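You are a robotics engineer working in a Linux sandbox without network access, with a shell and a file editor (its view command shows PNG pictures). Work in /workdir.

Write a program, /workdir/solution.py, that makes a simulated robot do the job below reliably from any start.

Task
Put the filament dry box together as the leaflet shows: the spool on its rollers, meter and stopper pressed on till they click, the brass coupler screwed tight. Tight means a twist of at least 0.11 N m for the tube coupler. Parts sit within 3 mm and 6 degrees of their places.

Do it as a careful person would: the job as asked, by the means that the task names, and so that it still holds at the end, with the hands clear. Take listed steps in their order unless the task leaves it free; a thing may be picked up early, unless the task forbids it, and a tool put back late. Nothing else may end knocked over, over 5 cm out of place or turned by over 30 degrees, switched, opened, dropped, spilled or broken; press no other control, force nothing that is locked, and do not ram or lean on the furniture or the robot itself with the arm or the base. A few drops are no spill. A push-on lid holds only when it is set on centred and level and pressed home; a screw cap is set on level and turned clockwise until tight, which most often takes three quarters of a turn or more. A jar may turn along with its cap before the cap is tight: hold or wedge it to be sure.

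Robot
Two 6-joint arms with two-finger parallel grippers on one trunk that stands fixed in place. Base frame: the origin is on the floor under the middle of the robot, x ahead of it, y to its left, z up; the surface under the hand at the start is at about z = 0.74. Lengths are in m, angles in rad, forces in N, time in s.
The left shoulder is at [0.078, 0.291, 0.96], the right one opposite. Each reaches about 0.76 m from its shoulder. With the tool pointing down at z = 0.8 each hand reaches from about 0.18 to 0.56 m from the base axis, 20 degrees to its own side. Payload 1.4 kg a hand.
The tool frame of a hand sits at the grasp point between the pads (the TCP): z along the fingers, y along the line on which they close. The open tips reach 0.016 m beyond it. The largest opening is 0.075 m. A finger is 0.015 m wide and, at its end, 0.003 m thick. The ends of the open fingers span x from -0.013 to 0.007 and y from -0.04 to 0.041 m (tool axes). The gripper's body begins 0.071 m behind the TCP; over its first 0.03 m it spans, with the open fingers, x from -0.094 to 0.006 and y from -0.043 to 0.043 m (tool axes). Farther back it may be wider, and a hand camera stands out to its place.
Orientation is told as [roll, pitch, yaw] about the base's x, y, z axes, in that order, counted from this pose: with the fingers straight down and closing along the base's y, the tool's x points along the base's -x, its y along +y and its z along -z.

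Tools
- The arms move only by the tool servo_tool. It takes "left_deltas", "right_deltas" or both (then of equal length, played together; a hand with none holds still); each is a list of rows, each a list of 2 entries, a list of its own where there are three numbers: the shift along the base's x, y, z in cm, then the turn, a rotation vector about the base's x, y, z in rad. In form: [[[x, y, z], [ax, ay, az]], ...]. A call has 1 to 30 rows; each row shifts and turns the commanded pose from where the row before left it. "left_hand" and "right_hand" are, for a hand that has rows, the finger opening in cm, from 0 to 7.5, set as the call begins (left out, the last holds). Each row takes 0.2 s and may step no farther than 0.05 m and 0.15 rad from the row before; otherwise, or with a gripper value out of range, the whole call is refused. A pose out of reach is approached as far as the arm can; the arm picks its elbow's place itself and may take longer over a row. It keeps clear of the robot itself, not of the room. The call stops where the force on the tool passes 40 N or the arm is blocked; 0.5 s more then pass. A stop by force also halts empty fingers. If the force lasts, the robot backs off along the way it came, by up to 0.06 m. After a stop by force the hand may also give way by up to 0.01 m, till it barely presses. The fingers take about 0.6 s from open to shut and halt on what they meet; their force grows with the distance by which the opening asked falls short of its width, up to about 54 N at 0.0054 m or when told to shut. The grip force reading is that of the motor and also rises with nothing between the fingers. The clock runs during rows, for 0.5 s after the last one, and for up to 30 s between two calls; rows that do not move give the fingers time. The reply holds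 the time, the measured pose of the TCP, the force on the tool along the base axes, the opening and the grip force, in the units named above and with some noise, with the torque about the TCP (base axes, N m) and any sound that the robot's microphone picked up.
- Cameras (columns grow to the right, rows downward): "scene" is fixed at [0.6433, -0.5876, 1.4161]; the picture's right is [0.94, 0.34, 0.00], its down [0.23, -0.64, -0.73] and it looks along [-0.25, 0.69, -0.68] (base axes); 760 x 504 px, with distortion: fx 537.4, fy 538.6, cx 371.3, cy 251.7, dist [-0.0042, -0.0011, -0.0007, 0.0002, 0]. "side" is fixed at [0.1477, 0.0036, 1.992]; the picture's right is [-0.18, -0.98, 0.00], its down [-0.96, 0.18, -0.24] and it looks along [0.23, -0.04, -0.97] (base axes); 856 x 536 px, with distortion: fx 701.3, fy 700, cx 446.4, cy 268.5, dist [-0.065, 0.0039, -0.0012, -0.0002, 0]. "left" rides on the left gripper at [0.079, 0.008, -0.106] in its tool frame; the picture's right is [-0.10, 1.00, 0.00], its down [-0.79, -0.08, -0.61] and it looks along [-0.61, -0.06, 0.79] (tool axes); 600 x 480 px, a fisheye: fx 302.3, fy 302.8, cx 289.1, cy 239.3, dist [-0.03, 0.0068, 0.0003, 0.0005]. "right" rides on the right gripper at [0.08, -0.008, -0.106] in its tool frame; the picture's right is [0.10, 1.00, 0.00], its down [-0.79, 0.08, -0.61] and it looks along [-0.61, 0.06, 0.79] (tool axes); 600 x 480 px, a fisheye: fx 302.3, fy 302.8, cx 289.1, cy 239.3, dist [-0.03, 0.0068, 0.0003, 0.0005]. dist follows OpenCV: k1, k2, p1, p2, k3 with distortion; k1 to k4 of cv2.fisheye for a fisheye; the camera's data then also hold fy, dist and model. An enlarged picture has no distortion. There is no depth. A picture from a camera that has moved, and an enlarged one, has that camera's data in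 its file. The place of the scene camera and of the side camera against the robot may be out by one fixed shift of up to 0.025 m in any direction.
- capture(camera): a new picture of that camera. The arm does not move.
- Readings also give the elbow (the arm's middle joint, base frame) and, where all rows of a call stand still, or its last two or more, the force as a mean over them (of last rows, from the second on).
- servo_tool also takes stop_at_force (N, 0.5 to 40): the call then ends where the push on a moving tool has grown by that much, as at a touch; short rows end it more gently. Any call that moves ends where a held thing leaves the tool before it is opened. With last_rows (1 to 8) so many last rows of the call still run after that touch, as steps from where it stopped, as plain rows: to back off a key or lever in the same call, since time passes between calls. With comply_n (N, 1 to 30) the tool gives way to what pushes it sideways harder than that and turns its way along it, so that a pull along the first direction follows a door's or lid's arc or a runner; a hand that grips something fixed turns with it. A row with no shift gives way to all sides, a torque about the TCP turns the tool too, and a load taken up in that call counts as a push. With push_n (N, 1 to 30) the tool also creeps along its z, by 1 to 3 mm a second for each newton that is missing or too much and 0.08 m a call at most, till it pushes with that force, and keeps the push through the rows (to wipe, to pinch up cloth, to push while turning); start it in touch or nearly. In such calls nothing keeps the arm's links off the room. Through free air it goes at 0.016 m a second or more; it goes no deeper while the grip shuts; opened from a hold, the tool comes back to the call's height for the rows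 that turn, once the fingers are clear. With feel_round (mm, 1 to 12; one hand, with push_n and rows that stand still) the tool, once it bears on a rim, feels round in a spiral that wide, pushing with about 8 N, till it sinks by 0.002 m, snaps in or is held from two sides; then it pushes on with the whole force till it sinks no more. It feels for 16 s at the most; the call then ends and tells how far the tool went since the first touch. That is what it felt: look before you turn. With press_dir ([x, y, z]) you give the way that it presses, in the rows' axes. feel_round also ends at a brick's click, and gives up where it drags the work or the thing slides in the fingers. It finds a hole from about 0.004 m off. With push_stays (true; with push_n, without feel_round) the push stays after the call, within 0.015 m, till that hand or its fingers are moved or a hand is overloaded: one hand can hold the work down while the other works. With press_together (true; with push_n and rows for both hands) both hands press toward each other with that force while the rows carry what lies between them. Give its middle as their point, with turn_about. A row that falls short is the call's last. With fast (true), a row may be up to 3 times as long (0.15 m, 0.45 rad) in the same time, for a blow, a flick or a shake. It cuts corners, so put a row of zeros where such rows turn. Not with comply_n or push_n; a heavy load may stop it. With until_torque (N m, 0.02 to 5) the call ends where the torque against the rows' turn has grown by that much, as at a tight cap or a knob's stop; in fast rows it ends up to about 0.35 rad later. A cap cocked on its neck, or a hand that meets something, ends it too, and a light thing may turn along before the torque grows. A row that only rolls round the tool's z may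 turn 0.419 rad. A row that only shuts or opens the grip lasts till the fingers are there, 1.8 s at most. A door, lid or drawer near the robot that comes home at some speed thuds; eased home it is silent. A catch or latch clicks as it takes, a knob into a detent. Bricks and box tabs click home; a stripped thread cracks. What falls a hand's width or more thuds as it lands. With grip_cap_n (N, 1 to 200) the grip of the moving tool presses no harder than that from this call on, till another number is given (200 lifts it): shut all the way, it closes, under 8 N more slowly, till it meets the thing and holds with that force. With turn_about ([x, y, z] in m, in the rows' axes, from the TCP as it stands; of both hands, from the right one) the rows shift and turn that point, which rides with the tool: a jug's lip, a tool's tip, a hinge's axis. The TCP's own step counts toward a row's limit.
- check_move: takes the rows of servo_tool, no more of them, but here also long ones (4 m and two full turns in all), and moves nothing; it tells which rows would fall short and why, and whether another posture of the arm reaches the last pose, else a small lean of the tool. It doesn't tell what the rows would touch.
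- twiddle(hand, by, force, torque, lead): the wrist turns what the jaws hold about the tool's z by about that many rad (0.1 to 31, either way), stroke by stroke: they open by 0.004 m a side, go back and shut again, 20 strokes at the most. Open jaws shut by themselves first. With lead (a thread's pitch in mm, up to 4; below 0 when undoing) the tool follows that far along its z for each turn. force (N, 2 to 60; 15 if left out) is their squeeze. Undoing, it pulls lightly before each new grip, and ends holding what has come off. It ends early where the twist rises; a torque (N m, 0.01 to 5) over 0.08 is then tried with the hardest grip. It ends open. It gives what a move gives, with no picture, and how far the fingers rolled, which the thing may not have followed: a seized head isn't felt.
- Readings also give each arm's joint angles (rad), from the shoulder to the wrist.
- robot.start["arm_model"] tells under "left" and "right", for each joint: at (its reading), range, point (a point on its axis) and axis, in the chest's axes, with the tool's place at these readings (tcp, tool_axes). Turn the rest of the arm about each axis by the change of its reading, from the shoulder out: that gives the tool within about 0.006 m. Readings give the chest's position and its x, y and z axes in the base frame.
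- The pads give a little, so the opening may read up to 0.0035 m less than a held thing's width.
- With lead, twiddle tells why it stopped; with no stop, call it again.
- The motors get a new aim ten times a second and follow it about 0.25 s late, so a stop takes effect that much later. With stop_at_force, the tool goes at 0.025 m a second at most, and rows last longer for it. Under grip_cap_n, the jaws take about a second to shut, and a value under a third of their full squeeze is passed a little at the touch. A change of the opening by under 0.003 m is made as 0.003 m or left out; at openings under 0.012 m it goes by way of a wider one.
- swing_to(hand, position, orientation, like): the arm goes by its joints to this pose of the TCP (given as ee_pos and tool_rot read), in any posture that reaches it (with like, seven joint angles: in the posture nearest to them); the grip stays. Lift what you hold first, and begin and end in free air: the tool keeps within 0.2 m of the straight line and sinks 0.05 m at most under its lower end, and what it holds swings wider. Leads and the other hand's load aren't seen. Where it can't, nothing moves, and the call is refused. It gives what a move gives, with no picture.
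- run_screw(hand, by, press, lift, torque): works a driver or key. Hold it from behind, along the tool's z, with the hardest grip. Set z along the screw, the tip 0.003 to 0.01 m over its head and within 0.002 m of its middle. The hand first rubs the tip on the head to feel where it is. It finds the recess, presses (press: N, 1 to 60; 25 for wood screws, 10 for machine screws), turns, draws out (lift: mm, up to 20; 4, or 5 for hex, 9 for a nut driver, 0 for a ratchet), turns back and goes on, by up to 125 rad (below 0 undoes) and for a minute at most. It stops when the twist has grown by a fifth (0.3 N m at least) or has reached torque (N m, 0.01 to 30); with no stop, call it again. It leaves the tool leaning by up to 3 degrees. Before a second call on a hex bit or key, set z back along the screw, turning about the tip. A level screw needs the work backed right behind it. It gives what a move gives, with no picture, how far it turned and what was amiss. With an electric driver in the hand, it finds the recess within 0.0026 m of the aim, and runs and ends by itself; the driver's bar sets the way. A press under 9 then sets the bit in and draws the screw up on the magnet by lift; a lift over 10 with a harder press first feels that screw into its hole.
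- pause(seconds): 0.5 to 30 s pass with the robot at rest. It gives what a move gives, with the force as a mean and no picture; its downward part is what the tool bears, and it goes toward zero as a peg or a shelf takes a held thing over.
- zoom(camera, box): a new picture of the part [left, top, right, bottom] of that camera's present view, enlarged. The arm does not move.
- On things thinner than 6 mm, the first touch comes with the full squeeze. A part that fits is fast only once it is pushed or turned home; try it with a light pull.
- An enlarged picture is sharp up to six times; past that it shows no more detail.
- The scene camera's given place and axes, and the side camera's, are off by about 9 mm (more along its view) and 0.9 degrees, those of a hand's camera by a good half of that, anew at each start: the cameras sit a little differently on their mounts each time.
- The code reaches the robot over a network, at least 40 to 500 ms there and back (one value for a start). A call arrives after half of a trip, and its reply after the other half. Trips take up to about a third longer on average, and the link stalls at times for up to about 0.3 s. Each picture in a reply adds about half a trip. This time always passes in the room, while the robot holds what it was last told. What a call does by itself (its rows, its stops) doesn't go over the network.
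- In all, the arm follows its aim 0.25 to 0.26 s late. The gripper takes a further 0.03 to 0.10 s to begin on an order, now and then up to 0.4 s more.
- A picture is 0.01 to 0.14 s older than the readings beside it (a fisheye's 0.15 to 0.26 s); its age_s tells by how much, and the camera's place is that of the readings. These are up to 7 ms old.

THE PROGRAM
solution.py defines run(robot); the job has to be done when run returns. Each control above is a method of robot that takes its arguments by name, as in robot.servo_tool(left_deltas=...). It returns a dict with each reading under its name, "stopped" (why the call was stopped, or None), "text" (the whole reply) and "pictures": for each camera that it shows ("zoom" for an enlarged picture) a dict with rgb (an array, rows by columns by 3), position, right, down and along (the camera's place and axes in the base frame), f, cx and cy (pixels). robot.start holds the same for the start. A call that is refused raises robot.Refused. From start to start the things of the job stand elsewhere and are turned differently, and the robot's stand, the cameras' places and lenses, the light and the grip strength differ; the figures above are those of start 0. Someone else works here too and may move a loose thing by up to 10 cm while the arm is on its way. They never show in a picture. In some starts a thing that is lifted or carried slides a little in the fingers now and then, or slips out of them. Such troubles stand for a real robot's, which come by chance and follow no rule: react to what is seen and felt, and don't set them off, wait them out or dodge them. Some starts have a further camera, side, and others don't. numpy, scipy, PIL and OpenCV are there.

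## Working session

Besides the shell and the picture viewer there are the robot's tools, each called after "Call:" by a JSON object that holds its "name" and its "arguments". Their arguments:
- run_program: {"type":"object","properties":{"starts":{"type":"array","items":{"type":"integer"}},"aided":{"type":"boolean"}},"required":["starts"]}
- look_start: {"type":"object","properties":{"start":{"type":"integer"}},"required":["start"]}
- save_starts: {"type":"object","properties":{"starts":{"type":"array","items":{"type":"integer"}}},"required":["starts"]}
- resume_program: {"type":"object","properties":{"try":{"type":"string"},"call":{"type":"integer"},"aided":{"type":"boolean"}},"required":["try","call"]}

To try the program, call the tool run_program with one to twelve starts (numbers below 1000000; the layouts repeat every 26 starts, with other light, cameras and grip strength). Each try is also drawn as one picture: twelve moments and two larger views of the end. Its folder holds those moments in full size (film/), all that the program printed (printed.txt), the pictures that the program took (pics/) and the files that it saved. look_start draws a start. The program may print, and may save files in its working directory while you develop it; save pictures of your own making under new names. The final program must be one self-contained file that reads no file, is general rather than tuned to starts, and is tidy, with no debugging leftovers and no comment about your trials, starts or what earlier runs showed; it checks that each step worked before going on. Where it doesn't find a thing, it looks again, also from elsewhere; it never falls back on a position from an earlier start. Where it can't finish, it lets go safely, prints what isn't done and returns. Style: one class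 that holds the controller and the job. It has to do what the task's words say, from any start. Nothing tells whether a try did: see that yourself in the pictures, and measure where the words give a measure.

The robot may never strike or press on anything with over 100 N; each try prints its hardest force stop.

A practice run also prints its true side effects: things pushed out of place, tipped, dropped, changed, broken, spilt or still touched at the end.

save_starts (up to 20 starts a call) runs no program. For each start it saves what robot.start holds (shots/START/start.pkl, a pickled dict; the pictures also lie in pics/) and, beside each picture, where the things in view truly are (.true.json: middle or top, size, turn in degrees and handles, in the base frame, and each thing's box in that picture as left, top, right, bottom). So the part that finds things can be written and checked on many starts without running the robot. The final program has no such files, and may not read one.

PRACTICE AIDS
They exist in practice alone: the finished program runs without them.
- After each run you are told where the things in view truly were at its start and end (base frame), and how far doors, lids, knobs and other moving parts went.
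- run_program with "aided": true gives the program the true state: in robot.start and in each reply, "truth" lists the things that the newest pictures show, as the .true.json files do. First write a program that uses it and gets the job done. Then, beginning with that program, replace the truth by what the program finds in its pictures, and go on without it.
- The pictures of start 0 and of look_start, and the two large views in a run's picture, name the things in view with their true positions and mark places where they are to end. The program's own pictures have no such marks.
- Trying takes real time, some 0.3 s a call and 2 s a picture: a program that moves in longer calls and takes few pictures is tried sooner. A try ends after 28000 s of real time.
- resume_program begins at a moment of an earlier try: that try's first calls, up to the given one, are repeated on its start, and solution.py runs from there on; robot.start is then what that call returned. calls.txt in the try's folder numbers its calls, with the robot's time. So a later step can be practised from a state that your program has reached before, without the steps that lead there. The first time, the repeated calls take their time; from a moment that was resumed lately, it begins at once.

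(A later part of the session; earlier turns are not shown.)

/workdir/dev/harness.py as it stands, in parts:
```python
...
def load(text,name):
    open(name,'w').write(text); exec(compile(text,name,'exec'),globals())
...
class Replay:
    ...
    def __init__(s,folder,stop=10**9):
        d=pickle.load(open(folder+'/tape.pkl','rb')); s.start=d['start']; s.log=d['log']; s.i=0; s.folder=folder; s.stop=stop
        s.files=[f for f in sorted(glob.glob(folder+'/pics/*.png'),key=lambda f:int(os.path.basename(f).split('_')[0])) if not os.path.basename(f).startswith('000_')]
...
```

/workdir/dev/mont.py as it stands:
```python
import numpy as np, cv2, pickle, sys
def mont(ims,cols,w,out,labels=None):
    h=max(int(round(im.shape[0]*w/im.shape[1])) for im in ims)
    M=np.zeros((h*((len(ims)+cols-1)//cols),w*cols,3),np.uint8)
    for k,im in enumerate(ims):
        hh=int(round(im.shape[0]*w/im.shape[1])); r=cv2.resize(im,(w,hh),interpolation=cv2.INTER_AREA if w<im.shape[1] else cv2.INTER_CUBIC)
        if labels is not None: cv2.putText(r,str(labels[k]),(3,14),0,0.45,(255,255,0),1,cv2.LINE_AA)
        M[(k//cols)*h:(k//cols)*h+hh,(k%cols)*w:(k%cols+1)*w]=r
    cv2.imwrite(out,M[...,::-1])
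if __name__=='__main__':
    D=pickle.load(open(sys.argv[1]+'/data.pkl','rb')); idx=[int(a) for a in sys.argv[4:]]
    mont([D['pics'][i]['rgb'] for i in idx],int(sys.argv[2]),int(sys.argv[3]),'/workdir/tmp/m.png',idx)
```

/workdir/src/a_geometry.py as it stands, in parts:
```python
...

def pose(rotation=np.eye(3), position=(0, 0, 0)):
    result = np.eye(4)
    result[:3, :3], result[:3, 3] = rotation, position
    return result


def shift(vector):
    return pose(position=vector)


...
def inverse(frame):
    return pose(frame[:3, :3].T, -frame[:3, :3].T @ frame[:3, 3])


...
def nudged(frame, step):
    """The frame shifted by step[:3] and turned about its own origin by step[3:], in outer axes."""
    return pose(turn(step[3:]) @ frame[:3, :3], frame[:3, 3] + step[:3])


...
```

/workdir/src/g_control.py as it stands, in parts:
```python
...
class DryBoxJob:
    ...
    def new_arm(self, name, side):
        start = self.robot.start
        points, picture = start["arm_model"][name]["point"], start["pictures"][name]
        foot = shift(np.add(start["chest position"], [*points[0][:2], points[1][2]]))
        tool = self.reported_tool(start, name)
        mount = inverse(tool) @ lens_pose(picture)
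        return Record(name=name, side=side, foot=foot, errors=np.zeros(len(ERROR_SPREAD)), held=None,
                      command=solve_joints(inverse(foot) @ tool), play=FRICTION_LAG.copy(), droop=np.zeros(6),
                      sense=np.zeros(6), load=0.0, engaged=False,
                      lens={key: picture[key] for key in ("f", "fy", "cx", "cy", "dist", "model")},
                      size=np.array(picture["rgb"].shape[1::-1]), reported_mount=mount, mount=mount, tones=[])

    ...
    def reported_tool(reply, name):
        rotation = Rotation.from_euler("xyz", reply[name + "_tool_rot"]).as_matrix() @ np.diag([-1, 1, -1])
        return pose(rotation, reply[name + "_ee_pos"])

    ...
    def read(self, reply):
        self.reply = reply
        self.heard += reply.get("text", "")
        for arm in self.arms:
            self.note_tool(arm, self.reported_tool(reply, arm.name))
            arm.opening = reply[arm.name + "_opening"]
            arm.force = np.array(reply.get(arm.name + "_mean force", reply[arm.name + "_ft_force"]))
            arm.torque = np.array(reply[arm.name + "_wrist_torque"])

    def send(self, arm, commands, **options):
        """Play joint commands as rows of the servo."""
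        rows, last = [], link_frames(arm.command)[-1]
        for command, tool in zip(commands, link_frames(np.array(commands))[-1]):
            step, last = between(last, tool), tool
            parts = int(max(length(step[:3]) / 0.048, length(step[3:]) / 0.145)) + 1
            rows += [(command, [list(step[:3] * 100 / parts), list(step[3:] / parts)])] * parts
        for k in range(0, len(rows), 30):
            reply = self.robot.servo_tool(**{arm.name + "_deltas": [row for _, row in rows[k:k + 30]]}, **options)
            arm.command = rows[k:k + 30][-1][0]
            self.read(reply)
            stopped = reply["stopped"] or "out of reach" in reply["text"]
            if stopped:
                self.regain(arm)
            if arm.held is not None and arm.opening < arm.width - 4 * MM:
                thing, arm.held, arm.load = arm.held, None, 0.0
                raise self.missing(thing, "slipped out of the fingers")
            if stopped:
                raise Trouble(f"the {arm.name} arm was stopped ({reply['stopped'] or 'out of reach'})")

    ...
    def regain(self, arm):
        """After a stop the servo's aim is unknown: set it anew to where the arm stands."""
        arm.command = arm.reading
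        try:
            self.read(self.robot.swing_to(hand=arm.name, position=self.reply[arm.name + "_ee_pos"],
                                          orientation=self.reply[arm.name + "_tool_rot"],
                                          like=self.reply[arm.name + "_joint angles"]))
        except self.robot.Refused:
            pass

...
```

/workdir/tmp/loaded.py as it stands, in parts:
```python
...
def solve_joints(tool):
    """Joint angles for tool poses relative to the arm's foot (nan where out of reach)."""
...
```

```bash
cd /workdir; for s in 22 13 21; do echo == $s; grep -v "settle\|  refit\|  hold" runs/014_start$s/log.txt | grep -v "^    cand\|^  File\|^    " | cut -c1-220 | tail -14; done; echo; grep -v "^    cand" runs/014_start4/log.txt | sed -n '/TAKE spool/,$p' | cut -c1-200 | head -90
```

```text
== 22
[72 176s] PLACED roller 1 [1.8 6.3] [([35.7, -0.8, 22.5], 181.0, 11), ([36.3, -361.2, 4.5], 100.0, 169)]
[72 176s] checkpoint roller1
[72 176s] TAKE roller 2 right cost 0.86 width 16 tilt 31
[85 200s]   !! stopped in row 7 (right hand): the held thing left the tool; the commanded pose is now the measured one ["right joints allow a turn about the tool's z of: [2.618, -1.571]", 'stopped in row 7 (right hand): 
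Trying again: the roller 2 slipped out of the fingers.
[89 205s] FIND roller 2 [ 435.5 -484.5  783.5]
[97 220s]   found [ 428.8 -503.7  748.5] z-axis [1.0, -0.06, 0.02] [([0.489, -0.133, 0.768], 11), ([0.428, -0.508, 0.751], 73)]
Trying again: no grasp for the roller 2.
Trying again: no grasp for the roller 2.
Trying again: no grasp for the roller 2.
Trying again: no grasp for the roller 2.
Trying again: no grasp for the roller 2.
Traceback (most recent call last):
harness.Trouble: the roller 2 could not be fitted
== 13
[71 183s] PLACED roller 1 [1.5 9.3] [([-330.6, 26.8, 7.5], -259.0, 12), ([-36.0, -0.4, 22.5], 0.0, 11)]
[71 183s] checkpoint roller1
[71 183s] TAKE roller 2 right cost 0.29 width 16 tilt 15
[100 234s]   lower: above 5.6 moved [ 1.9 -0.2 -4.4  4.7 -0.1 -4.2] F [-4.8 -4.5  4. ]
[104 239s] PLACED roller 2 [ 2.9 11.8] [([36.0, 0.4, 22.5], -180.0, 11), ([-36.0, -0.4, 22.5], 0.0, 11)]
[104 239s] checkpoint roller2
Trying again: no grasp for the cartridge 1.
Trying again: no grasp for the cartridge 1.
Trying again: no grasp for the cartridge 1.
Trying again: no grasp for the cartridge 1.
Trying again: no grasp for the cartridge 1.
Trying again: no grasp for the cartridge 1.
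Traceback (most recent call last):
harness.Trouble: the cartridge 1 could not be fitted
== 21
[188 343s] FIND cartridge 2 [ 549.2 -292.6  775.2]
[196 360s]   found [ 551.1 -292.4  775.1] z-axis [0.0, -0.01, 1.0] [([0.556, -0.291, 0.775], 0), ([0.439, -0.179, 0.783], 0)]
[196 360s] TAKE cartridge 2 right cost 0.96 width 50 tilt 20
Trying again: the cartridge 2 is not where it was.
[198 368s] FIND cartridge 2 [ 551.1 -292.4  775.1]
[206 383s]   found [ 550.4 -292.1  774.9] z-axis [-0.01, -0.01, 1.0] [([0.556, -0.291, 0.775], 0), ([0.439, -0.179, 0.783], 0)]
[206 383s] TAKE cartridge 2 right cost 1.19 width 50 tilt 21
Trying again: the cartridge 2 is not where it was.
[208 390s] FIND cartridge 2 [ 550.4 -292.1  774.9]
[216 407s]   found [ 551.2 -293.2  773.7] z-axis [-0.01, 0.01, 1.0] [([0.556, -0.291, 0.775], 0), ([0.439, -0.179, 0.783], 0)]
[216 407s] TAKE cartridge 2 right cost 1.11 width 50 tilt 21
Trying again: the cartridge 2 is not where it was.
Traceback (most recent call last):
harness.Trouble: the cartridge 2 could not be fitted

[335 541s] TAKE spool right cost 0.25 width 44 tilt 13
[338 552s]   refit spool sup 0.35 seen 0.57 moved [ -0.1   1.4  -0.7 -22.    3.5   1.3]
[339 554s]   settle [ 0.8 -1.   0.8] -> [ 0.8 -1.   0.8  3.   2.1  2.9] 0 steps
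[341 556s]   refit spool sup 0.44 seen 0.44 moved [ 0.2  0.5 -0.5  3.  -0.3  2.7]
[344 560s]   settle [-3.1  1.4 -1.9] -> [  0.3  -0.4  -2.6 -10.1  -9.6  -6.5] 3 steps
[347 564s]   hold open 44.1 sup 0.45 seen 0.39 moved [ 1.1  0.1 -0.5 -6.9 21.7  6.4] F [ 0.4 -0.4 -4.9]
[350 575s]   hold open 44.1 sup 0.34 seen 0.40 moved [ 0.3 -0.2  0.3  2.  10.4  2.9] F [-1.2 -0.5 -2.2]
[351 575s]   refit base sup 0.36 seen 0.20 moved [ 0.6  0.2 -1.6  2.7  2.6 -1.7]
[358 585s]   settle [0.6 0.3 1.3] -> [-1.1 -1.  -0.4 -7.   2.8 -2.6] 6 steps
[359 585s]   hold open 44.1 sup 0.31 seen 0.40 moved [-0.  -0.1 -0.2  1.6 -2.3  1.8] F [ 3.5  2.3 -3.2]
[360 585s]   refit base sup 0.36 seen 0.20 moved [ 0.6 -0.2  1.3 -1.9  0.2 -0.7]
[366 593s]   settle [ 0.1 -0.5 -2.3] -> [  0.8  -0.5   0.5 -10.1   0.5  -1.6] 6 steps
[367 596s]   lower: above -0.9 moved [  1.9   1.7 -31.  -10.9  -1.7  -5.6] F [ 0.8 -0.2 -0.8]
[371 601s]   refit base sup 0.32 seen 0.23 moved [-0.8  0.6 -0.6  1.3 -1.3  2.3]
[371 601s]   refit spool sup 0.43 seen 0.56 moved [-0.2 -0.9  0.6 -2.1  2.   5.6]
[371 601s] PLACED spool [1.6 2.1] [([0.0, 1.0, 79.5], 180.0, 39)]
[371 601s] checkpoint spool
[371 601s] TAKE hood left cost 1.39 width 44 tilt 40
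[375 615s]   refit hood sup 0.47 seen 0.75 moved [-0.7 -0.3  1.3 -2.5  2.1  4. ]
[378 620s]   settle [ 0.2 -1.5 -0.6] -> [  1.2   0.2   0.9   5.3 -10.3   0.3] 2 steps
[380 621s]   refit hood sup 0.39 seen 0.66 moved [ 0.3 -0.5  1.4 -2.8 -0.5 -1.7]
[381 623s]   settle [-1.4  3.4 -1. ] -> [ -1.1   0.    0.3 -11.6   4.6  -3.7] 1 steps
[384 627s]   hold open 44.1 sup 0.42 seen 0.72 moved [ 1.3 -1.8 -0.6  9.4 -0.7 -4.5] F [-0.1  0.4 -5.2]
Trying again: the hood can't be set down from this grasp.
[387 632s] TAKE hood left cost 1.82 width 44 tilt 39
[389 633s]   refit hood sup 0.15 seen 0.74 moved [  0.5  -3.    2.1 -26.5 -36.5 -64.5]
Trying again: the hood is not where it was.
[389 633s] FIND hood [460.7 228.6 771. ]
[397 646s]   found [463.2 229.8 828.6] z-axis [0.01, 0.09, 1.0] [([0.473, 0.235, 0.829], 0)]
[397 646s] TAKE hood left cost 2.15 width 44 tilt 45
[399 654s]   refit hood sup 0.30 seen 0.74 moved [-2.4  6.3 -1.3 60.2  7.8  2.7]
[400 656s]   settle [-0.4 -0.6  1.2] -> [-0.4 -0.6  1.2 -1.4  0.4  1.5] 0 steps
[402 658s]   refit hood sup 0.40 seen 0.65 moved [ 1.6  3.9  1.2 17.3 -3.8 -2.2]
[405 662s]   settle [1.2 2.1 1.1] -> [ 0.4 -0.8  0.3 -1.5  3.1  2.1] 3 steps
[408 666s]   hold open 44.1 sup 0.43 seen 0.72 moved [ 0.5 -2.6  0.2 11.4 -5.3 -9.7] F [-0.2  0.4 -4.9]
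[411 674s]   hold open 44.1 sup 0.43 seen 0.72 moved [ 0.  -0.1  0.2 -0.4  1.2  0.7] F [-4.   4.2 -6.4]
[412 674s]   refit base sup 0.00 seen 0.00 moved [0. 0. 0. 0. 0. 0.]
[419 684s]   settle [ 6.3 -0.6  6.3] -> [  0.9  -2.1   3.4   8.   10.1 -18.5] 6 steps
[420 684s]   hold open 44.1 sup 0.43 seen 0.71 moved [ 0.  -0.   0.  -0.6  0.3 -0.4] F [ 0.9 -1.5 -3.5]
[421 684s]   refit base sup 0.00 seen 0.00 moved [0. 0. 0. 0. 0. 0.]
[426 691s]   settle [ 1.3 -2.2 -2.8] -> [-0.2  0.  -0.6  5.6  9.9 24. ] 5 steps
[428 703s]   lower: above 2.4 moved [   1.7   -1.2 -139.1    5.2    4.6   28.6] F [ 0.4 -0.1 -0.9]
[432 707s]   refit base sup 0.28 seen 0.11 moved [ 1.1  0.1  0.5 -2.3  0.5  5.2]
[432 707s]   refit hood sup 0.66 seen 0.47 moved [ -3.2  -0.1   0.5 -12.   10.6  -0.9]
[432 707s] TAKE hood left cost 1.43 width 44 tilt 39
[434 709s]   refit hood sup 0.63 seen 0.46 moved [ 0.4  0.7  0.   1.  -2.1  1.3]
[435 711s]   settle [0.6 0.2 1.1] -> [ 0.6  0.2  1.1  3.1 -1.9 -8.5] 0 steps
[437 713s]   refit hood sup 0.65 seen 0.40 moved [-0.4 -0.3 -1.6  0.1  0.3 -0.1]
[440 717s]   settle [ 1.2 -0.4 -2.8] -> [ 0.2 -0.6 -0.4  3.4 -7.3  3.3] 3 steps
[443 721s]   hold open 44.1 sup 0.33 seen 0.70 moved [ 0.7 -0.   0.4  0.   0.7  0.2] F [-0.2 -0.3 -5.2]
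Trying again: no clear way for the left arm.
[446 726s] TAKE hood left cost 1.41 width 44 tilt 38
[448 727s]   refit hood sup 0.15 seen 0.51 moved [-6.6 -0.7 -0.7 16.6 56.7  3.7]
Trying again: the hood is not where it was.
[448 727s] FIND hood [469.2  18.7 775.9]
[457 743s]   found [474.6  16.  835.8] z-axis [0.03, 0.01, 1.0] [([0.486, 0.018, 0.837], 0)]
[457 743s] TAKE hood left cost 1.41 width 44 tilt 38
[459 755s]   refit hood sup 0.48 seen 0.47 moved [  0.9   1.1   2.6   3.6 -12.4   4.4]
[461 758s]   settle [-2.8 -5.2  2.9] -> [0.5 0.5 0.9 3.8 4.2 3.1] 1 steps
[463 760s]   refit hood sup 0.45 seen 0.44 moved [ 0.3  0.4 -1.3  1.8 -1.8  0.2]
[466 764s]   settle [ 7.1  2.6 -1.1] -> [ -0.9  -1.2  -0.2  12.8 -13.9   5.6] 3 steps
[469 768s]   hold open 44.1 sup 0.26 seen 0.69 moved [-0.6  0.9  1.9 -9.5 -6.4 -2.4] F [ 0.4 -0.2 -4.8]
Trying again: the hood can't be set down from this grasp.
Traceback (most recent call last):
  File "solution.py", line 8, in run
    th=job.things[n]; job.install(th); job.log('PLACED',n,mm(job.misfit(th)),job.truth_rel(th.kind.name)); job.save(n.replace(' ',''))
                      ~~~~~~~~~~~^^^^
  File "/workdir/runs/014_start4/loaded.py", line 1562, in install
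    raise Trouble(f"the {thing.name} could not be fitted")
harness.Trouble: the hood could not be fitted
```

```bash
cd /workdir; grep -v "settle" runs/014_start4/log.txt | sed -n '1,/TAKE spool/p' | cut -c1-170 | grep -v "  hold\|refit base" | head -90; grep -A3 "TAKE cartridge 2" runs/014_start21/log.txt | grep refit; python - <<'E'
import sys,glob,os; sys.path.insert(0,'dev')
from mont import *
fs=sorted(glob.glob('runs/014_start21/o_*cartridge2.jpg'))[:3]+[f for f in sorted(glob.glob('runs/014_start4/o_*.jpg')) if 338<=int(os.path.basename(f)[2:6])<=435]
fs=[f for f in fs if int(os.path.basename(f)[2:6]) not in (359,360,420,421,399,402,408,434)]
mont([cv2.imread(f)[...,::-1] for f in fs],6,260,'tmp/m.png',[os.path.basename(f)[2:-4] for f in fs])
E
```

```text
    cand hood 1 levels 3s [(27, 45, [461, 228, 746]), (27, 44, [463, 228, 746]), (6, 32, [427, -49, 742])]
    cand hood 1 levels 2s [(39, 82, [465, 220, 743]), (37, 81, [465, 220, 743]), (7, 42, [467, 219, 741])]
    cand leaflet 1 levels 3s [(49, 77, [656, 43, 742]), (45, 69, [656, 43, 743]), (10, 36, [630, 70, 741])]
    cand spool 1 levels 3s [(33, 64, [534, -183, 808]), (35, 63, [534, -184, 808]), (8, 34, [528, -174, 808])]
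    cand basket 1 levels 2s [(29, 50, [472, -492, 741]), (25, 49, [472, -493, 741]), (13, 30, [499, -530, 740])]
    cand meter 1 levels 1s [(64, 107, [311, 284, 752]), (54, 94, [311, 284, 752]), (50, 84, [311, 284, 752])]
    cand stopper 1 levels 2s [(79, 120, [302, 132, 755]), (63, 100, [302, 132, 754]), (58, 94, [302, 132, 754])]
    cand coupler 1 levels 2s [(47, 80, [374, 114, 754]), (32, 54, [373, 113, 755]), (30, 53, [375, 114, 752])]
    cand roller 1 levels 3s [(58, 93, [436, -280, 754]), (52, 89, [462, -159, 756]), (57, 86, [436, -279, 755])]
    cand roller 1 levels 3s [(52, 89, [462, -159, 756]), (47, 70, [463, -158, 756]), (45, 69, [463, -160, 756])]
    cand cartridge 1 levels 5s [(40, 81, [320, 20, 776]), (39, 75, [320, 20, 776]), (33, 72, [572, -23, 774])]
    cand cartridge 1 levels 5s [(33, 72, [572, -23, 774]), (33, 69, [572, -23, 774]), (30, 64, [572, -23, 773])]
    cand board 1 levels 4s [(50, 71, [447, 14, 740]), (11, 29, [285, 7, 740]), (9, 28, [494, -6, 740])]
[38 96s] checkpoint survey
[38 96s] TAKE roller 1 right cost 0.16 width 16 tilt 12
[40 131s]   refit roller 1 sup 0.53 seen 0.67 moved [-1.6  2.8 -1.1 -5.8 21.3  6.8]
[46 139s]   refit roller 1 sup 0.52 seen 0.63 moved [-0.  -0.5  0.1 -0.5 -0.8 -1.5]
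[69 172s]   lower: above 1.9 moved [ -1.5   0.5 -11.3   7.7  14.8  10.1] F [-0.8 -1.   4.2]
[73 177s]   refit roller 1 sup 0.74 seen 0.53 moved [ 0.1  0.4  0.8  2.2 -1.8  1.5]
[73 177s] PLACED roller 1 [ 2.6 11. ] [([172.4, -19.0, 10.5], 86.0, 11), ([36.0, -0.3, 22.5], 180.0, 11)]
[73 177s] checkpoint roller1
[73 177s] TAKE roller 2 right cost 0.68 width 16 tilt 20
[75 183s]   refit roller 2 sup 0.60 seen 0.60 moved [ -1.6   0.1  -0.1  31.  -10.8  11.7]
[81 190s]   refit roller 2 sup 0.49 seen 0.58 moved [-0.5 -0.1 -0.3  0.8 -2.2  1.4]
[100 218s]   lower: above 10.1 moved [-0.8 -1.6 -5.5 24.7 42.6 10.4] F [-3.9 -3.6  8.5]
[104 223s]   refit roller 2 sup 0.52 seen 0.60 moved [  2.1  -2.1   1.1   4.1 -88.1  13.9]
[104 223s] TAKE roller 2 left cost 0.10 width 16 tilt 5
[109 240s]   refit roller 2 sup 0.66 seen 0.62 moved [  -2.4    1.4   -2.2    8.  -124.7  -28.6]
[117 250s]   refit roller 2 sup 0.68 seen 0.54 moved [ -0.5   0.4  -0.4  -0.8 -13.3  -0.3]
[141 281s]   lower: above 3.6 moved [  0.8  -1.7  -8.8  -5.8   0.6 -14. ] F [-6.8  3.8  2.4]
[145 285s]   refit roller 2 sup 0.70 seen 0.61 moved [-1.2  0.5 -2.7 -7.2 25.5 -1.5]
[145 285s] PLACED roller 2 [ 2.3 26.6] [([-36.0, 1.3, 22.5], 0.0, 11), ([37.0, -1.3, 22.5], 180.0, 11)]
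[145 285s] checkpoint roller2
[145 285s] TAKE cartridge 1 left cost 0.00 width 22 tilt 1
[147 290s]   refit cartridge 1 sup 0.40 seen 0.58 moved [-2.3  0.9  1.5 35.6 -6.5 -9.4]
[150 294s]   refit cartridge 1 sup 0.28 seen 0.54 moved [-0.8 -0.  -1.3  3.6  0.8 -6.9]
[170 322s]   lower: above 15.0 moved [  6.5  -3.8  -5.1 -16.2   3.   -8.7] F [-7.7  2.9  5. ]
[174 327s]   refit cartridge 1 sup 0.48 seen 0.56 moved [ 0.4 -2.4 -0.6  4.7 -0.4 -0.2]
[174 327s] TAKE cartridge 1 left cost 0.07 width 22 tilt 11
[176 330s]   refit cartridge 1 sup 0.49 seen 0.56 moved [ 0.   0.8  2.2 15.4 11.3 -3. ]
[180 335s]   refit cartridge 1 sup 0.41 seen 0.58 moved [-0.6  0.1 -3.2  2.   5.5  3.3]
[203 364s]   lower: above 1.7 moved [ -1.5  -1.1 -19.7  -1.2  -2.1  -2.2] F [0.7 0.2 5.2]
[207 369s]   refit cartridge 1 sup 0.50 seen 0.52 moved [-0.4 -0.9  2.7  1.9  1.   2.3]
[207 369s] TAKE cartridge 1 left cost 0.03 width 22 tilt 1
[209 372s]   refit cartridge 1 sup 0.31 seen 0.44 moved [ 0.   0.5 -3.4 11.6 -4.5 10. ]
[214 378s]   refit cartridge 1 sup 0.36 seen 0.45 moved [-0.6 -0.9 -0.6 -3.4 -2.  -2.6]
[235 404s]   lower: above -0.0 moved [  2.2   0.6 -17.3 -12.1   5.1  -4.7] F [-0.8 -0.5  3.3]
[239 409s]   refit cartridge 1 sup 0.49 seen 0.52 moved [ -0.4  -0.2   2.1   3.8 -13.3  -1.1]
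[239 409s] TAKE cartridge 1 left cost 0.00 width 22 tilt 1
[241 411s]   refit cartridge 1 sup 0.51 seen 0.53 moved [ 1.1 -0.7 -0.5  0.8 -2.9 -0.8]
[246 417s]   refit cartridge 1 sup 0.40 seen 0.51 moved [-1.3 -1.2 -2.5  1.2  3.6 -1.7]
[262 437s]   lower: above 0.6 moved [  0.3   1.5 -20.7  -4.   10.3  -6.5] F [-0.8 -0.3  0.9]
[266 441s]   refit cartridge 1 sup 0.38 seen 0.45 moved [-0.3 -0.7  1.2 15.2 -8.6  3.8]
[266 441s] TAKE cartridge 1 left cost 0.05 width 22 tilt 1
[268 443s]   refit cartridge 1 sup 0.48 seen 0.51 moved [-0.7 -1.  -2.2 -4.4  3.3 -2.5]
[272 448s]   refit cartridge 1 sup 0.38 seen 0.51 moved [ 0.7 -0.2 -0.5 -1.3 -3.3 -0.7]
[296 478s]   lower: above 0.1 moved [  0.4   0.5 -20.4  -1.3  11.2   2.5] F [-7.1  3.1  1.1]
[300 483s]   refit cartridge 1 sup 0.31 seen 0.56 moved [  0.4   0.6   1.2  11.6 -15.5   7.6]
[300 483s] PLACED cartridge 1 [ 2.7 16.4] [([40.7, 95.3, 29.5], 76.0, 0), ([-78.0, 0.4, 37.5], 0.0, 0)]
[300 483s] checkpoint cartridge1
[300 483s] TAKE cartridge 2 right cost 1.69 width 50 tilt 39
[305 499s]   refit cartridge 2 sup 0.38 seen 0.63 moved [ -1.4   1.   -2.2 -19.1 -17.8  -1. ]
[310 506s]   refit cartridge 2 sup 0.36 seen 0.50 moved [  0.7  -0.5   0.    3.3  -3.4 -13. ]
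[331 537s]   lower: above -0.6 moved [ -0.2  -2.3 -21.2  35.9  -1.9  10.1] F [ 0.7 -0.1  3.2]
[335 541s]   refit cartridge 2 sup 0.38 seen 0.42 moved [-0.5  0.   0.3 25.5  3.7  1.9]
[335 541s] PLACED cartridge 2 [ 1.4 25.5] [([78.0, -1.4, 37.5], 180.0, 0), ([-78.0, 1.4, 37.5], 0.0, 0)]
[335 541s] checkpoint cartridge2
[335 541s] TAKE spool right cost 0.25 width 44 tilt 13
[168 295s]   refit cartridge 2 sup 0.00 seen 0.00 moved [0. 0. 0. 0. 0. 0.]
[178 319s]   refit cartridge 2 sup 0.00 seen 0.00 moved [0. 0. 0. 0. 0. 0.]
[188 343s]   refit cartridge 2 sup 0.00 seen 0.00 moved [0. 0. 0. 0. 0. 0.]
[198 368s]   refit cartridge 2 sup 0.00 seen 0.00 moved [0. 0. 0. 0. 0. 0.]
[208 390s]   refit cartridge 2 sup 0.00 seen 0.00 moved [0. 0. 0. 0. 0. 0.]
[218 415s]   refit cartridge 2 sup 0.00 seen 0.00 moved [0. 0. 0. 0. 0. 0.]
```

View /workdir/tmp/m.png

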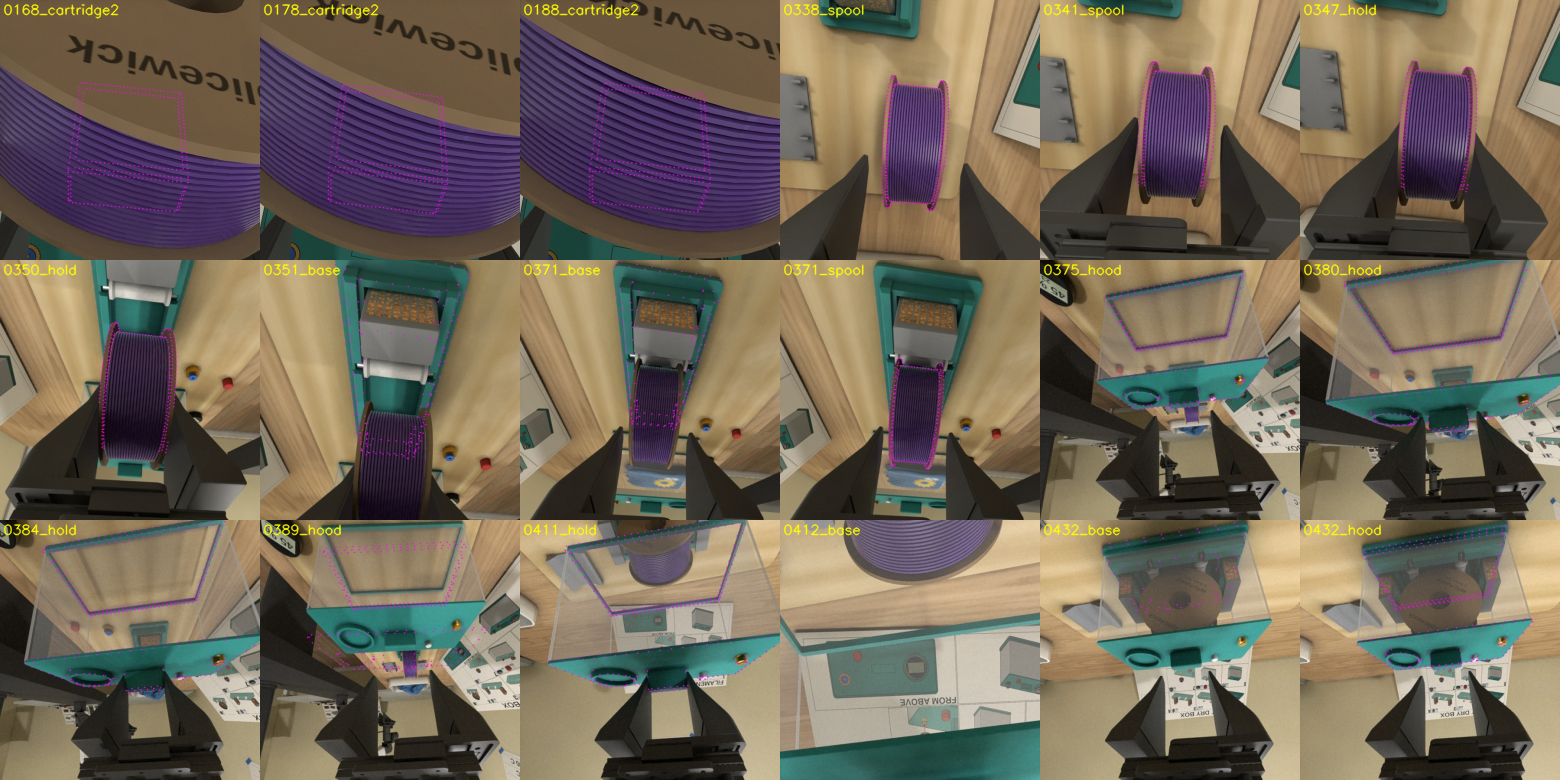

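```bash
cd /workdir; cat > dev/jd.py <<'E'
from harness import *
def joint_data(folder):
    """per servo call: arm, rows of joint commands, joints before, joints after, holding, force"""
    d=pickle.load(open(folder+'/tape.pkl','rb')); st=d['start']; out=[]; cmd={}; q={}; foot={}
    for n in('left','right'):
        p=st['arm_model'][n]['point']; foot[n]=shift(np.add(st['chest position'],[*p[0][:2],p[1][2]]))
        cmd[n]=inverse(foot[n])@DryBoxJob.reported_tool(st,n); q[n]=solve_joints(cmd[n])
    for i,(name,k,r) in enumerate(d['log']):
        if isinstance(r,str): continue
        if name=='swing_to':
            n=k['hand']; cmd[n]=inverse(foot[n])@DryBoxJob.reported_tool({n+'_ee_pos':k['position'],n+'_tool_rot':k['orientation']},n); q[n]=solve_joints(inverse(foot[n])@DryBoxJob.reported_tool(r,n))
        if name!='servo_tool': continue
        n='left' if 'left_deltas' in k else 'right'; c=[solve_joints(cmd[n])]
        for s,t in k[n+'_deltas']: cmd[n]=nudged(cmd[n],np.r_[np.array(s)/100,t]); c.append(solve_joints(cmd[n]))
        q1=solve_joints(inverse(foot[n])@DryBoxJob.reported_tool(r,n))
        out.append(Record(i=i+1,arm=n,c=np.array(c),q0=q[n],q1=q1,grip=r[n+'_finger_force'],F=r.get(n+'_mean force',r[n+'_ft_force']),T=r[n+'_wrist_torque'],stopped=r['stopped'],t=r['t'])); q[n]=q1
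    return out
E
python - <<'E'
import sys; sys.path.insert(0,'/workdir/dev')
from jd import *
D=joint_data('runs/014_start4')
for x in D:
    if 84<=x.i<=101 or 152<=x.i<=171: print(x.i,x.arm[0],len(x.c)-1,'dc',np.round((x.c[-1]-x.c[0])*1000).astype(int),'dq',np.round((x.q1-x.q0)*1000).astype(int),'lag',np.round((x.c[-1]-x.q1)*1000).astype(int),np.round(x.F))
E
sed -n '/^\[81 /,/^\[104 /p;/^\[150 /,/^\[174 /p' runs/014_start4/log.txt | cut -c1-170
```

```text
84 r 1 dc [0 0 0 0 0 0] dq [ 2  4 -7 16 -3  4] lag [ 6 16  2  1 -9  9] [-3. -1.  1.]
85 r 8 dc [   0 -120  -40   99    0    0] dq [ -1 -72 -22  94   0  -1] lag [  7 -33 -16   6 -10  10] [-0. -0. -2.]
87 r 26 dc [ 340  456 -780  223 -328 1858] dq [ 339  397 -776  246 -322 1849] lag [  8  26 -19 -17 -15  19] [-4. -4. -0.]
90 r 6 dc [  3  20  56 -42  -3   5] dq [  2  17  24 -41  -6  11] lag [  8  29  13 -18 -12  13] [ 1. -0.  1.]
91 r 3 dc [ 0  8  0  0 46  0] dq [ 0  8  0 -1 11  1] lag [  8  30  13 -17  23  12] [-1. -2.  2.]
94 r 3 dc [  0  23 -78  71   5   0] dq [ -1  19 -45  37   5  -1] lag [  8  33 -19  17  24  13] [-5. -5.  1.]
95 r 3 dc [  0  18 -28  33   2   0] dq [  0  20 -44  39   0   1] lag [ 8 32 -3 10 26 12] [-5. -5.  2.]
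96 r 3 dc [  0  13 -15  20   0   0] dq [  0   6 -12  11   1  -1] lag [ 8 39 -7 20 25 13] [-5. -6.  2.]
97 r 3 dc [0 6 0 6 0 0] dq [ 0  1 -1  1  0  2] lag [ 8 43 -6 25 25 11] [-5. -5.  3.]
98 r 3 dc [  0   5   0   6   0 -33] dq [ 0  1 -3  2  1 -7] lag [  8  47  -3  29  24 -16] [-2. -2.  4.]
99 r 3 dc [ 0  5  0  6  0 -3] dq [ 0  1 -1  1  0 -8] lag [  8  52  -2  34  24 -11] [-1. -2.  5.]
100 r 9 dc [-34  60 -34   4  43  -1] dq [-22  24 -24  17  52 -11] lag [ -4  87 -13  21  15  -2] [-4. -4.  8.]
101 r 2 dc [  8 -86  11 -26 -12   3] dq [  4 -10  11 -10  -4   1] lag [  0  11 -12   6   6   0] [6. 3. 4.]
152 l 3 dc [ 0  0  5  0 -2  3] dq [ 0  1  7 -1 -4  8] lag [  5  19  11  -7 -17   8] [-0. -0.  1.]
153 l 1 dc [0 0 0 0 0 0] dq [ 1  3  1 -2 -4  0] lag [  4  16  10  -5 -12   8] [-0. -1.  2.]
154 l 8 dc [   0 -111  -79  128    0    0] dq [  1 -66 -42 106   2   2] lag [  3 -29 -26  18 -14   6] [-0.  0. -3.]
156 l 21 dc [ 292  576 -973  442   -6 1195] dq [ 292  525 -980  446  -13 1194] lag [  3  22 -19  14  -8   7] [-7.  3. -1.]
159 l 6 dc [-23 -53  94 -89  35 -27] dq [ -9   3  80 -72  11  -8] lag [-11 -34  -4  -3  16 -12] [ 5. -2. -1.]
160 l 3 dc [  0 -12   0  -3   0  -1] dq [-1 -3  1 -2  6 -6] lag [-10 -43  -5  -4  10  -7] [ 4. -2. -1.]
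161 l 3 dc [ 0 -9  0  0  0 -7] dq [ -2 -13  -6   3   5  -5] lag [ -7 -38   1  -7   6 -10] [ 5. -2. -1.]
162 l 3 dc [ 0  0 13 -8  0 -3] dq [ -1  -4  15 -15   0  -2] lag [ -7 -34  -2  -1   6 -10] [ 7. -3. -0.]
163 l 3 dc [ 0  0  5  0  0 25] dq [ 0 -1  2 -1  0  4] lag [ -7 -33   2   0   6  12] [ 6. -3. -0.]
164 l 3 dc [0 0 5 0 0 4] dq [ 0 -2  4 -2  0  3] lag [ -7 -31   3   2   6  12] [ 4. -2. -1.]
165 l 3 dc [0 0 4 0 0 2] dq [-1  1 15 -1  0  4] lag [ -6 -32  -8   3   6  11] [ 7. -3. -1.]
168 l 3 dc [  0  -2   0 -15   0   0] dq [ 0  0  0  1 -1  4] lag [ -6 -35  -8 -12   7   6] [ 1. -0. -2.]
169 l 3 dc [  0  -3   0 -16   0 -28] dq [  0  -1   1 -17  -1 -10] lag [ -7 -37  -8 -11   7 -11] [ 2. -0. -2.]
170 l 11 dc [ 21 125 -48 -17 -34  32] dq [  9  48 -71  19 -20  14] lag [  5  41  14 -47  -7   7] [-8.  3.  5.]
171 l 2 dc [-12 -46 -26  53  12 -10] dq [-2 -5  2  3  0  0] lag [ -4   0 -14   3   6  -3] [-6.  3. -2.]
[81 190s]   refit roller 2 sup 0.49 seen 0.58 moved [-0.5 -0.1 -0.3  0.8 -2.2  1.4]
[83 193s]   settle [-5.1  1.  -4.5] -> [-1.1 -0.7  0.5  6.6 -3.4  2.3] 2 steps
[86 198s]   hold open 15.2 sup 0.53 seen 0.38 moved [-1.1  0.  -0.2  3.1 -0.1  8. ] F [-0.2 -0.1 -2.4]
[88 204s]   hold open 15.2 sup 0.64 seen 0.38 moved [ 0.3 -0.  -0.4 -0.3  4.5 -0.3] F [-4.2 -4.  -0.5]
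[89 204s]   refit base sup 0.70 seen 0.26 moved [-0.9 -0.2 -2.1 -0.   2.4 -0.4]
[91 208s]   settle [-2.1  0.1 -4.1] -> [-0.2 -0.2 -0.  -4.1 -2.1  4.2] 1 steps
[92 208s]   hold open 15.2 sup 0.61 seen 0.37 moved [  0.5  -0.    1.9  -1.7 -76.5  -7. ] F [-1.1 -2.   2.4]
[93 208s]   refit base sup 0.70 seen 0.26 moved [-0.5  0.1 -0.6  0.1  2.3  1.2]
[99 216s]   settle [-1.9 -0.5 -2. ] -> [-1.6 -1.7 -2.7 13.2 47.9 -0.7] 6 steps
[100 218s]   lower: above 10.1 moved [-0.8 -1.6 -5.5 24.7 42.6 10.4] F [-3.9 -3.6  8.5]
[104 223s]   refit base sup 0.66 seen 0.16 moved [ 2.1  0.2  1.9  1.7 -5.  -1.6]
[150 294s]   refit cartridge 1 sup 0.28 seen 0.54 moved [-0.8 -0.  -1.3  3.6  0.8 -6.9]
[152 297s]   settle [-2.1 -0.4 -2.3] -> [ 0.7 -0.6  0.7  3.  -8.4  1.2] 2 steps
[155 301s]   hold open 21.5 sup 0.39 seen 0.42 moved [ 0.5 -0.4 -0.5  8.9 12.8 -1.4] F [-0.2  0.1 -2.6]
[157 306s]   hold open 21.5 sup 0.41 seen 0.44 moved [ 0.2  0.  -0.1 -1.5  3.9  1.7] F [-7.1  2.7 -1.3]
[158 306s]   refit base sup 0.74 seen 0.23 moved [-1.2  0.4 -2.   1.7  1.9 -0.9]
[165 316s]   settle [ 2.7 -1.4  5. ] -> [ 3.2 -1.3  2.5 -8.   2.8 -1.5] 6 steps
[166 316s]   hold open 21.5 sup 0.40 seen 0.44 moved [-0.3 -0.  -0.2  0.8 -9.1 -0.2] F [ 6.8 -3.1 -0.6]
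[167 316s]   refit base sup 0.65 seen 0.22 moved [ 1.9 -1.   1.7 -2.8 -0.4  0.1]
[169 320s]   settle [ 4.3 -2.2  0.5] -> [ 0.1  0.   1.  -2.  26.6 -5. ] 2 steps
[170 322s]   lower: above 15.0 moved [  6.5  -3.8  -5.1 -16.2   3.   -8.7] F [-7.7  2.9  5. ]
[174 327s]   refit base sup 0.54 seen 0.12 moved [-0.7  0.1 -1.8  1.9 -2.7 -3. ]
```

```bash
cd /workdir; python - <<'E'
import sys; sys.path.insert(0,'/workdir/dev')
from jd import *
import matplotlib; matplotlib.use('Agg'); import matplotlib.pyplot as plt
fig,ax=plt.subplots(3,6,figsize=(18,10))
for f,col in (('014_start4','r'),('014_start13','g'),('014_start21','b'),('014_start22','k'),('013_start22','k')):
    D=joint_data('runs/'+f); last={}
    for x in D:
        p=last.get(x.arm); last[x.arm]=x
        if p is None or x.stopped or p.stopped: continue
        dc=(x.c[-1]-x.c[0])*1000; dq=(x.q1-x.q0)*1000; lag0=(x.c[0]-x.q0)*1000; pdq=(p.q1-p.q0)*1000
        if len(x.c)-1==3:
            for j in range(6):
                if abs(dc[j])<.3: ax[0,j].plot(lag0[j],dq[j],col+'.',ms=3)
                elif dc[j]*pdq[j]>0 and abs(pdq[j])>3: ax[1,j].plot(abs(dc[j]),(dq[j]-dc[j])*np.sign(dc[j]),col+'.',ms=4)
        if len(x.c)-1>=5 and f=='014_start4':
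            for j in range(6):
                e=x.c[-3,j]-x.c[-5,j]
                if abs(e)>.002 and abs(dq[j])>10: ax[2,j].plot(x.q1[1],(x.c[-1,j]-x.q1[j])*1000,('r' if e>0 else 'b')+('.' if x.arm=='left' else 'x'),ms=4)
for j in range(6):
    ax[0,j].set_title(f'j{j+1} still: dq vs lag'); ax[1,j].set_title('same dir: overshoot vs |dc|'); ax[1,j].set_xlim(0,30); ax[1,j].set_ylim(-15,15); ax[0,j].set_ylim(-12,12); ax[2,j].set_ylim(-55,55); ax[2,j].set_title('end lag vs q2')
    for a in ax[:,j]: a.grid()
plt.tight_layout(); plt.savefig('tmp/m.png',dpi=85)
E
```

```text
Traceback (most recent call last):
  File "<stdin>", line 3, in <module>
ModuleNotFoundError: No module named 'matplotlib'
```

View /workdir/tmp/m.png

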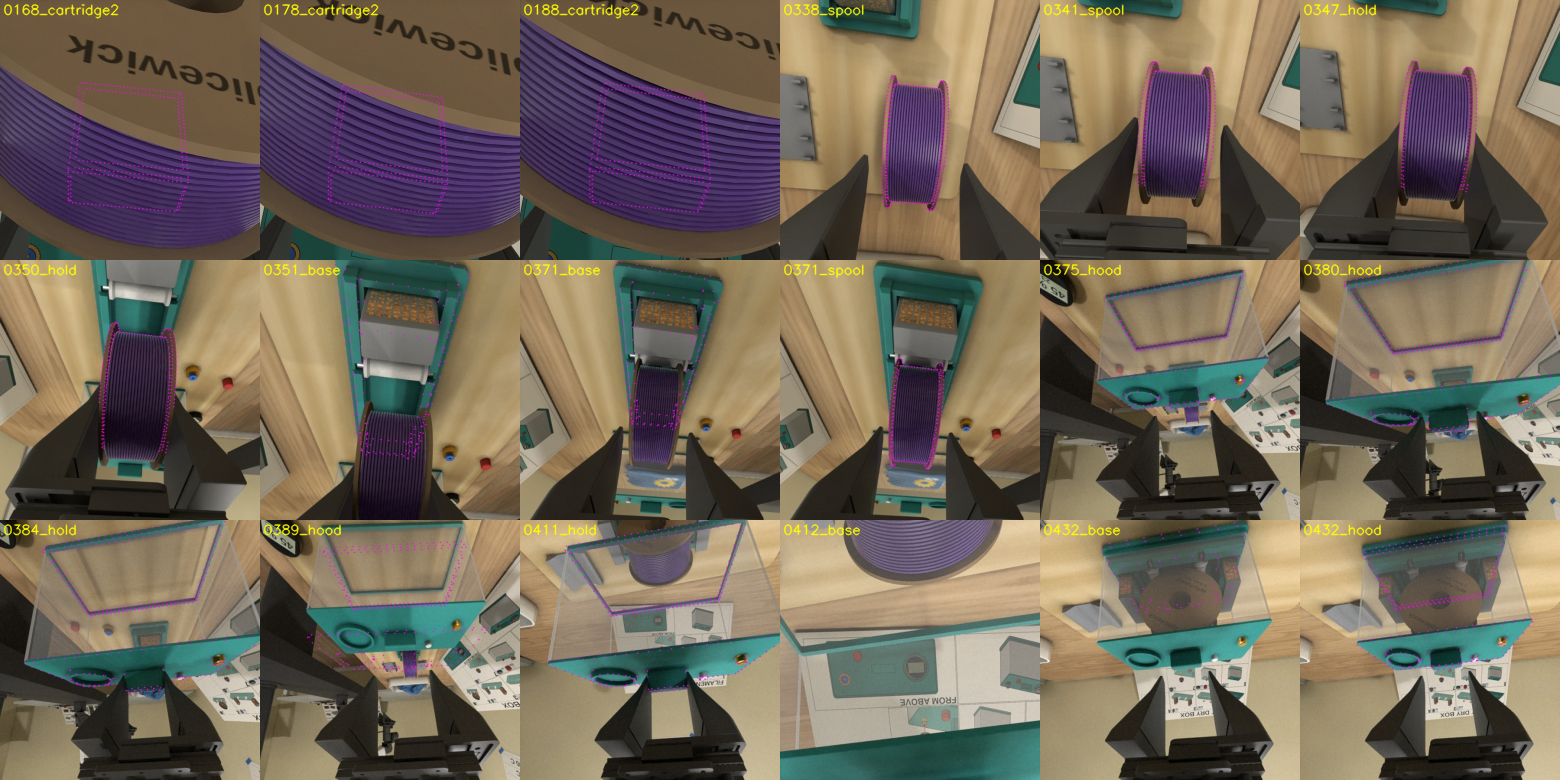

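```bash
cd /workdir; cat > dev/plot.py <<'E'
import cv2,numpy as np
class Plot:
    def __init__(s,title,xl,yl,gx,gy,w=250,h=250):
        s.im=np.full((h,w,3),255,np.uint8); s.xl,s.yl,s.w,s.h=xl,yl,w,h
        for x in np.arange(np.ceil(xl[0]/gx)*gx,xl[1],gx): cv2.line(s.im,s.p(x,yl[0]),s.p(x,yl[1]),(150,)*3 if abs(x)<1e-9 else (225,)*3)
        for y in np.arange(np.ceil(yl[0]/gy)*gy,yl[1],gy): cv2.line(s.im,s.p(xl[0],y),s.p(xl[1],y),(150,)*3 if abs(y)<1e-9 else (225,)*3)
        cv2.rectangle(s.im,(0,0),(w-1,h-1),(0,0,0)); cv2.putText(s.im,f'{title} g{gx}/{gy}',(3,12),0,.4,(0,0,0),1,cv2.LINE_AA)
    def p(s,x,y): return int((x-s.xl[0])/(s.xl[1]-s.xl[0])*s.w),int(s.h-(y-s.yl[0])/(s.yl[1]-s.yl[0])*s.h)
    def dot(s,x,y,c='k',r=2): cv2.circle(s.im,s.p(x,y),r,dict(r=(0,0,220),g=(0,160,0),b=(220,0,0),k=(0,0,0),m=(200,0,200),c=(180,180,0))[c],-1)
def save(rows,f='/workdir/tmp/m.png'): cv2.imwrite(f,np.vstack([np.hstack([p.im for p in r]) for r in rows]))
E
rm tmp/m.png; python - <<'E'
import sys; sys.path.insert(0,'/workdir/dev')
from jd import *
from plot import *
ax=[[Plot(f'j{j+1} still dq/lag',(-45,45),(-12,12),10,5) for j in range(6)],[Plot('overshoot/|dc|',(0,30),(-15,15),5,5) for j in range(6)],[Plot('end lag/q2',(-.5,1.5),(-55,55),.5,10) for j in range(6)]]
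for f,col in (('014_start4','r'),('014_start13','g'),('014_start21','b'),('014_start22','k'),('013_start22','k')):
    D=joint_data('runs/'+f); last={}
    for x in D:
        p=last.get(x.arm); last[x.arm]=x
        if p is None or x.stopped or p.stopped: continue
        dc=(x.c[-1]-x.c[0])*1000; dq=(x.q1-x.q0)*1000; lag0=(x.c[0]-x.q0)*1000; pdq=(p.q1-p.q0)*1000
        if len(x.c)-1==3:
            for j in range(6):
                if abs(dc[j])<.3: ax[0][j].dot(lag0[j],dq[j],col)
                elif dc[j]*pdq[j]>0 and abs(pdq[j])>3: ax[1][j].dot(abs(dc[j]),(dq[j]-dc[j])*np.sign(dc[j]),col)
        if len(x.c)-1>=5 and f=='014_start4':
            for j in range(6):
                e=x.c[-3,j]-x.c[-5,j]
                if abs(e)>.002 and abs(dq[j])>10: ax[2][j].dot(x.q1[1],(x.c[-1,j]-x.q1[j])*1000,('r' if e>0 else 'b') if x.arm=='left' else ('m' if e>0 else 'c'))
save(ax)
E
```

```text
(no output)
```

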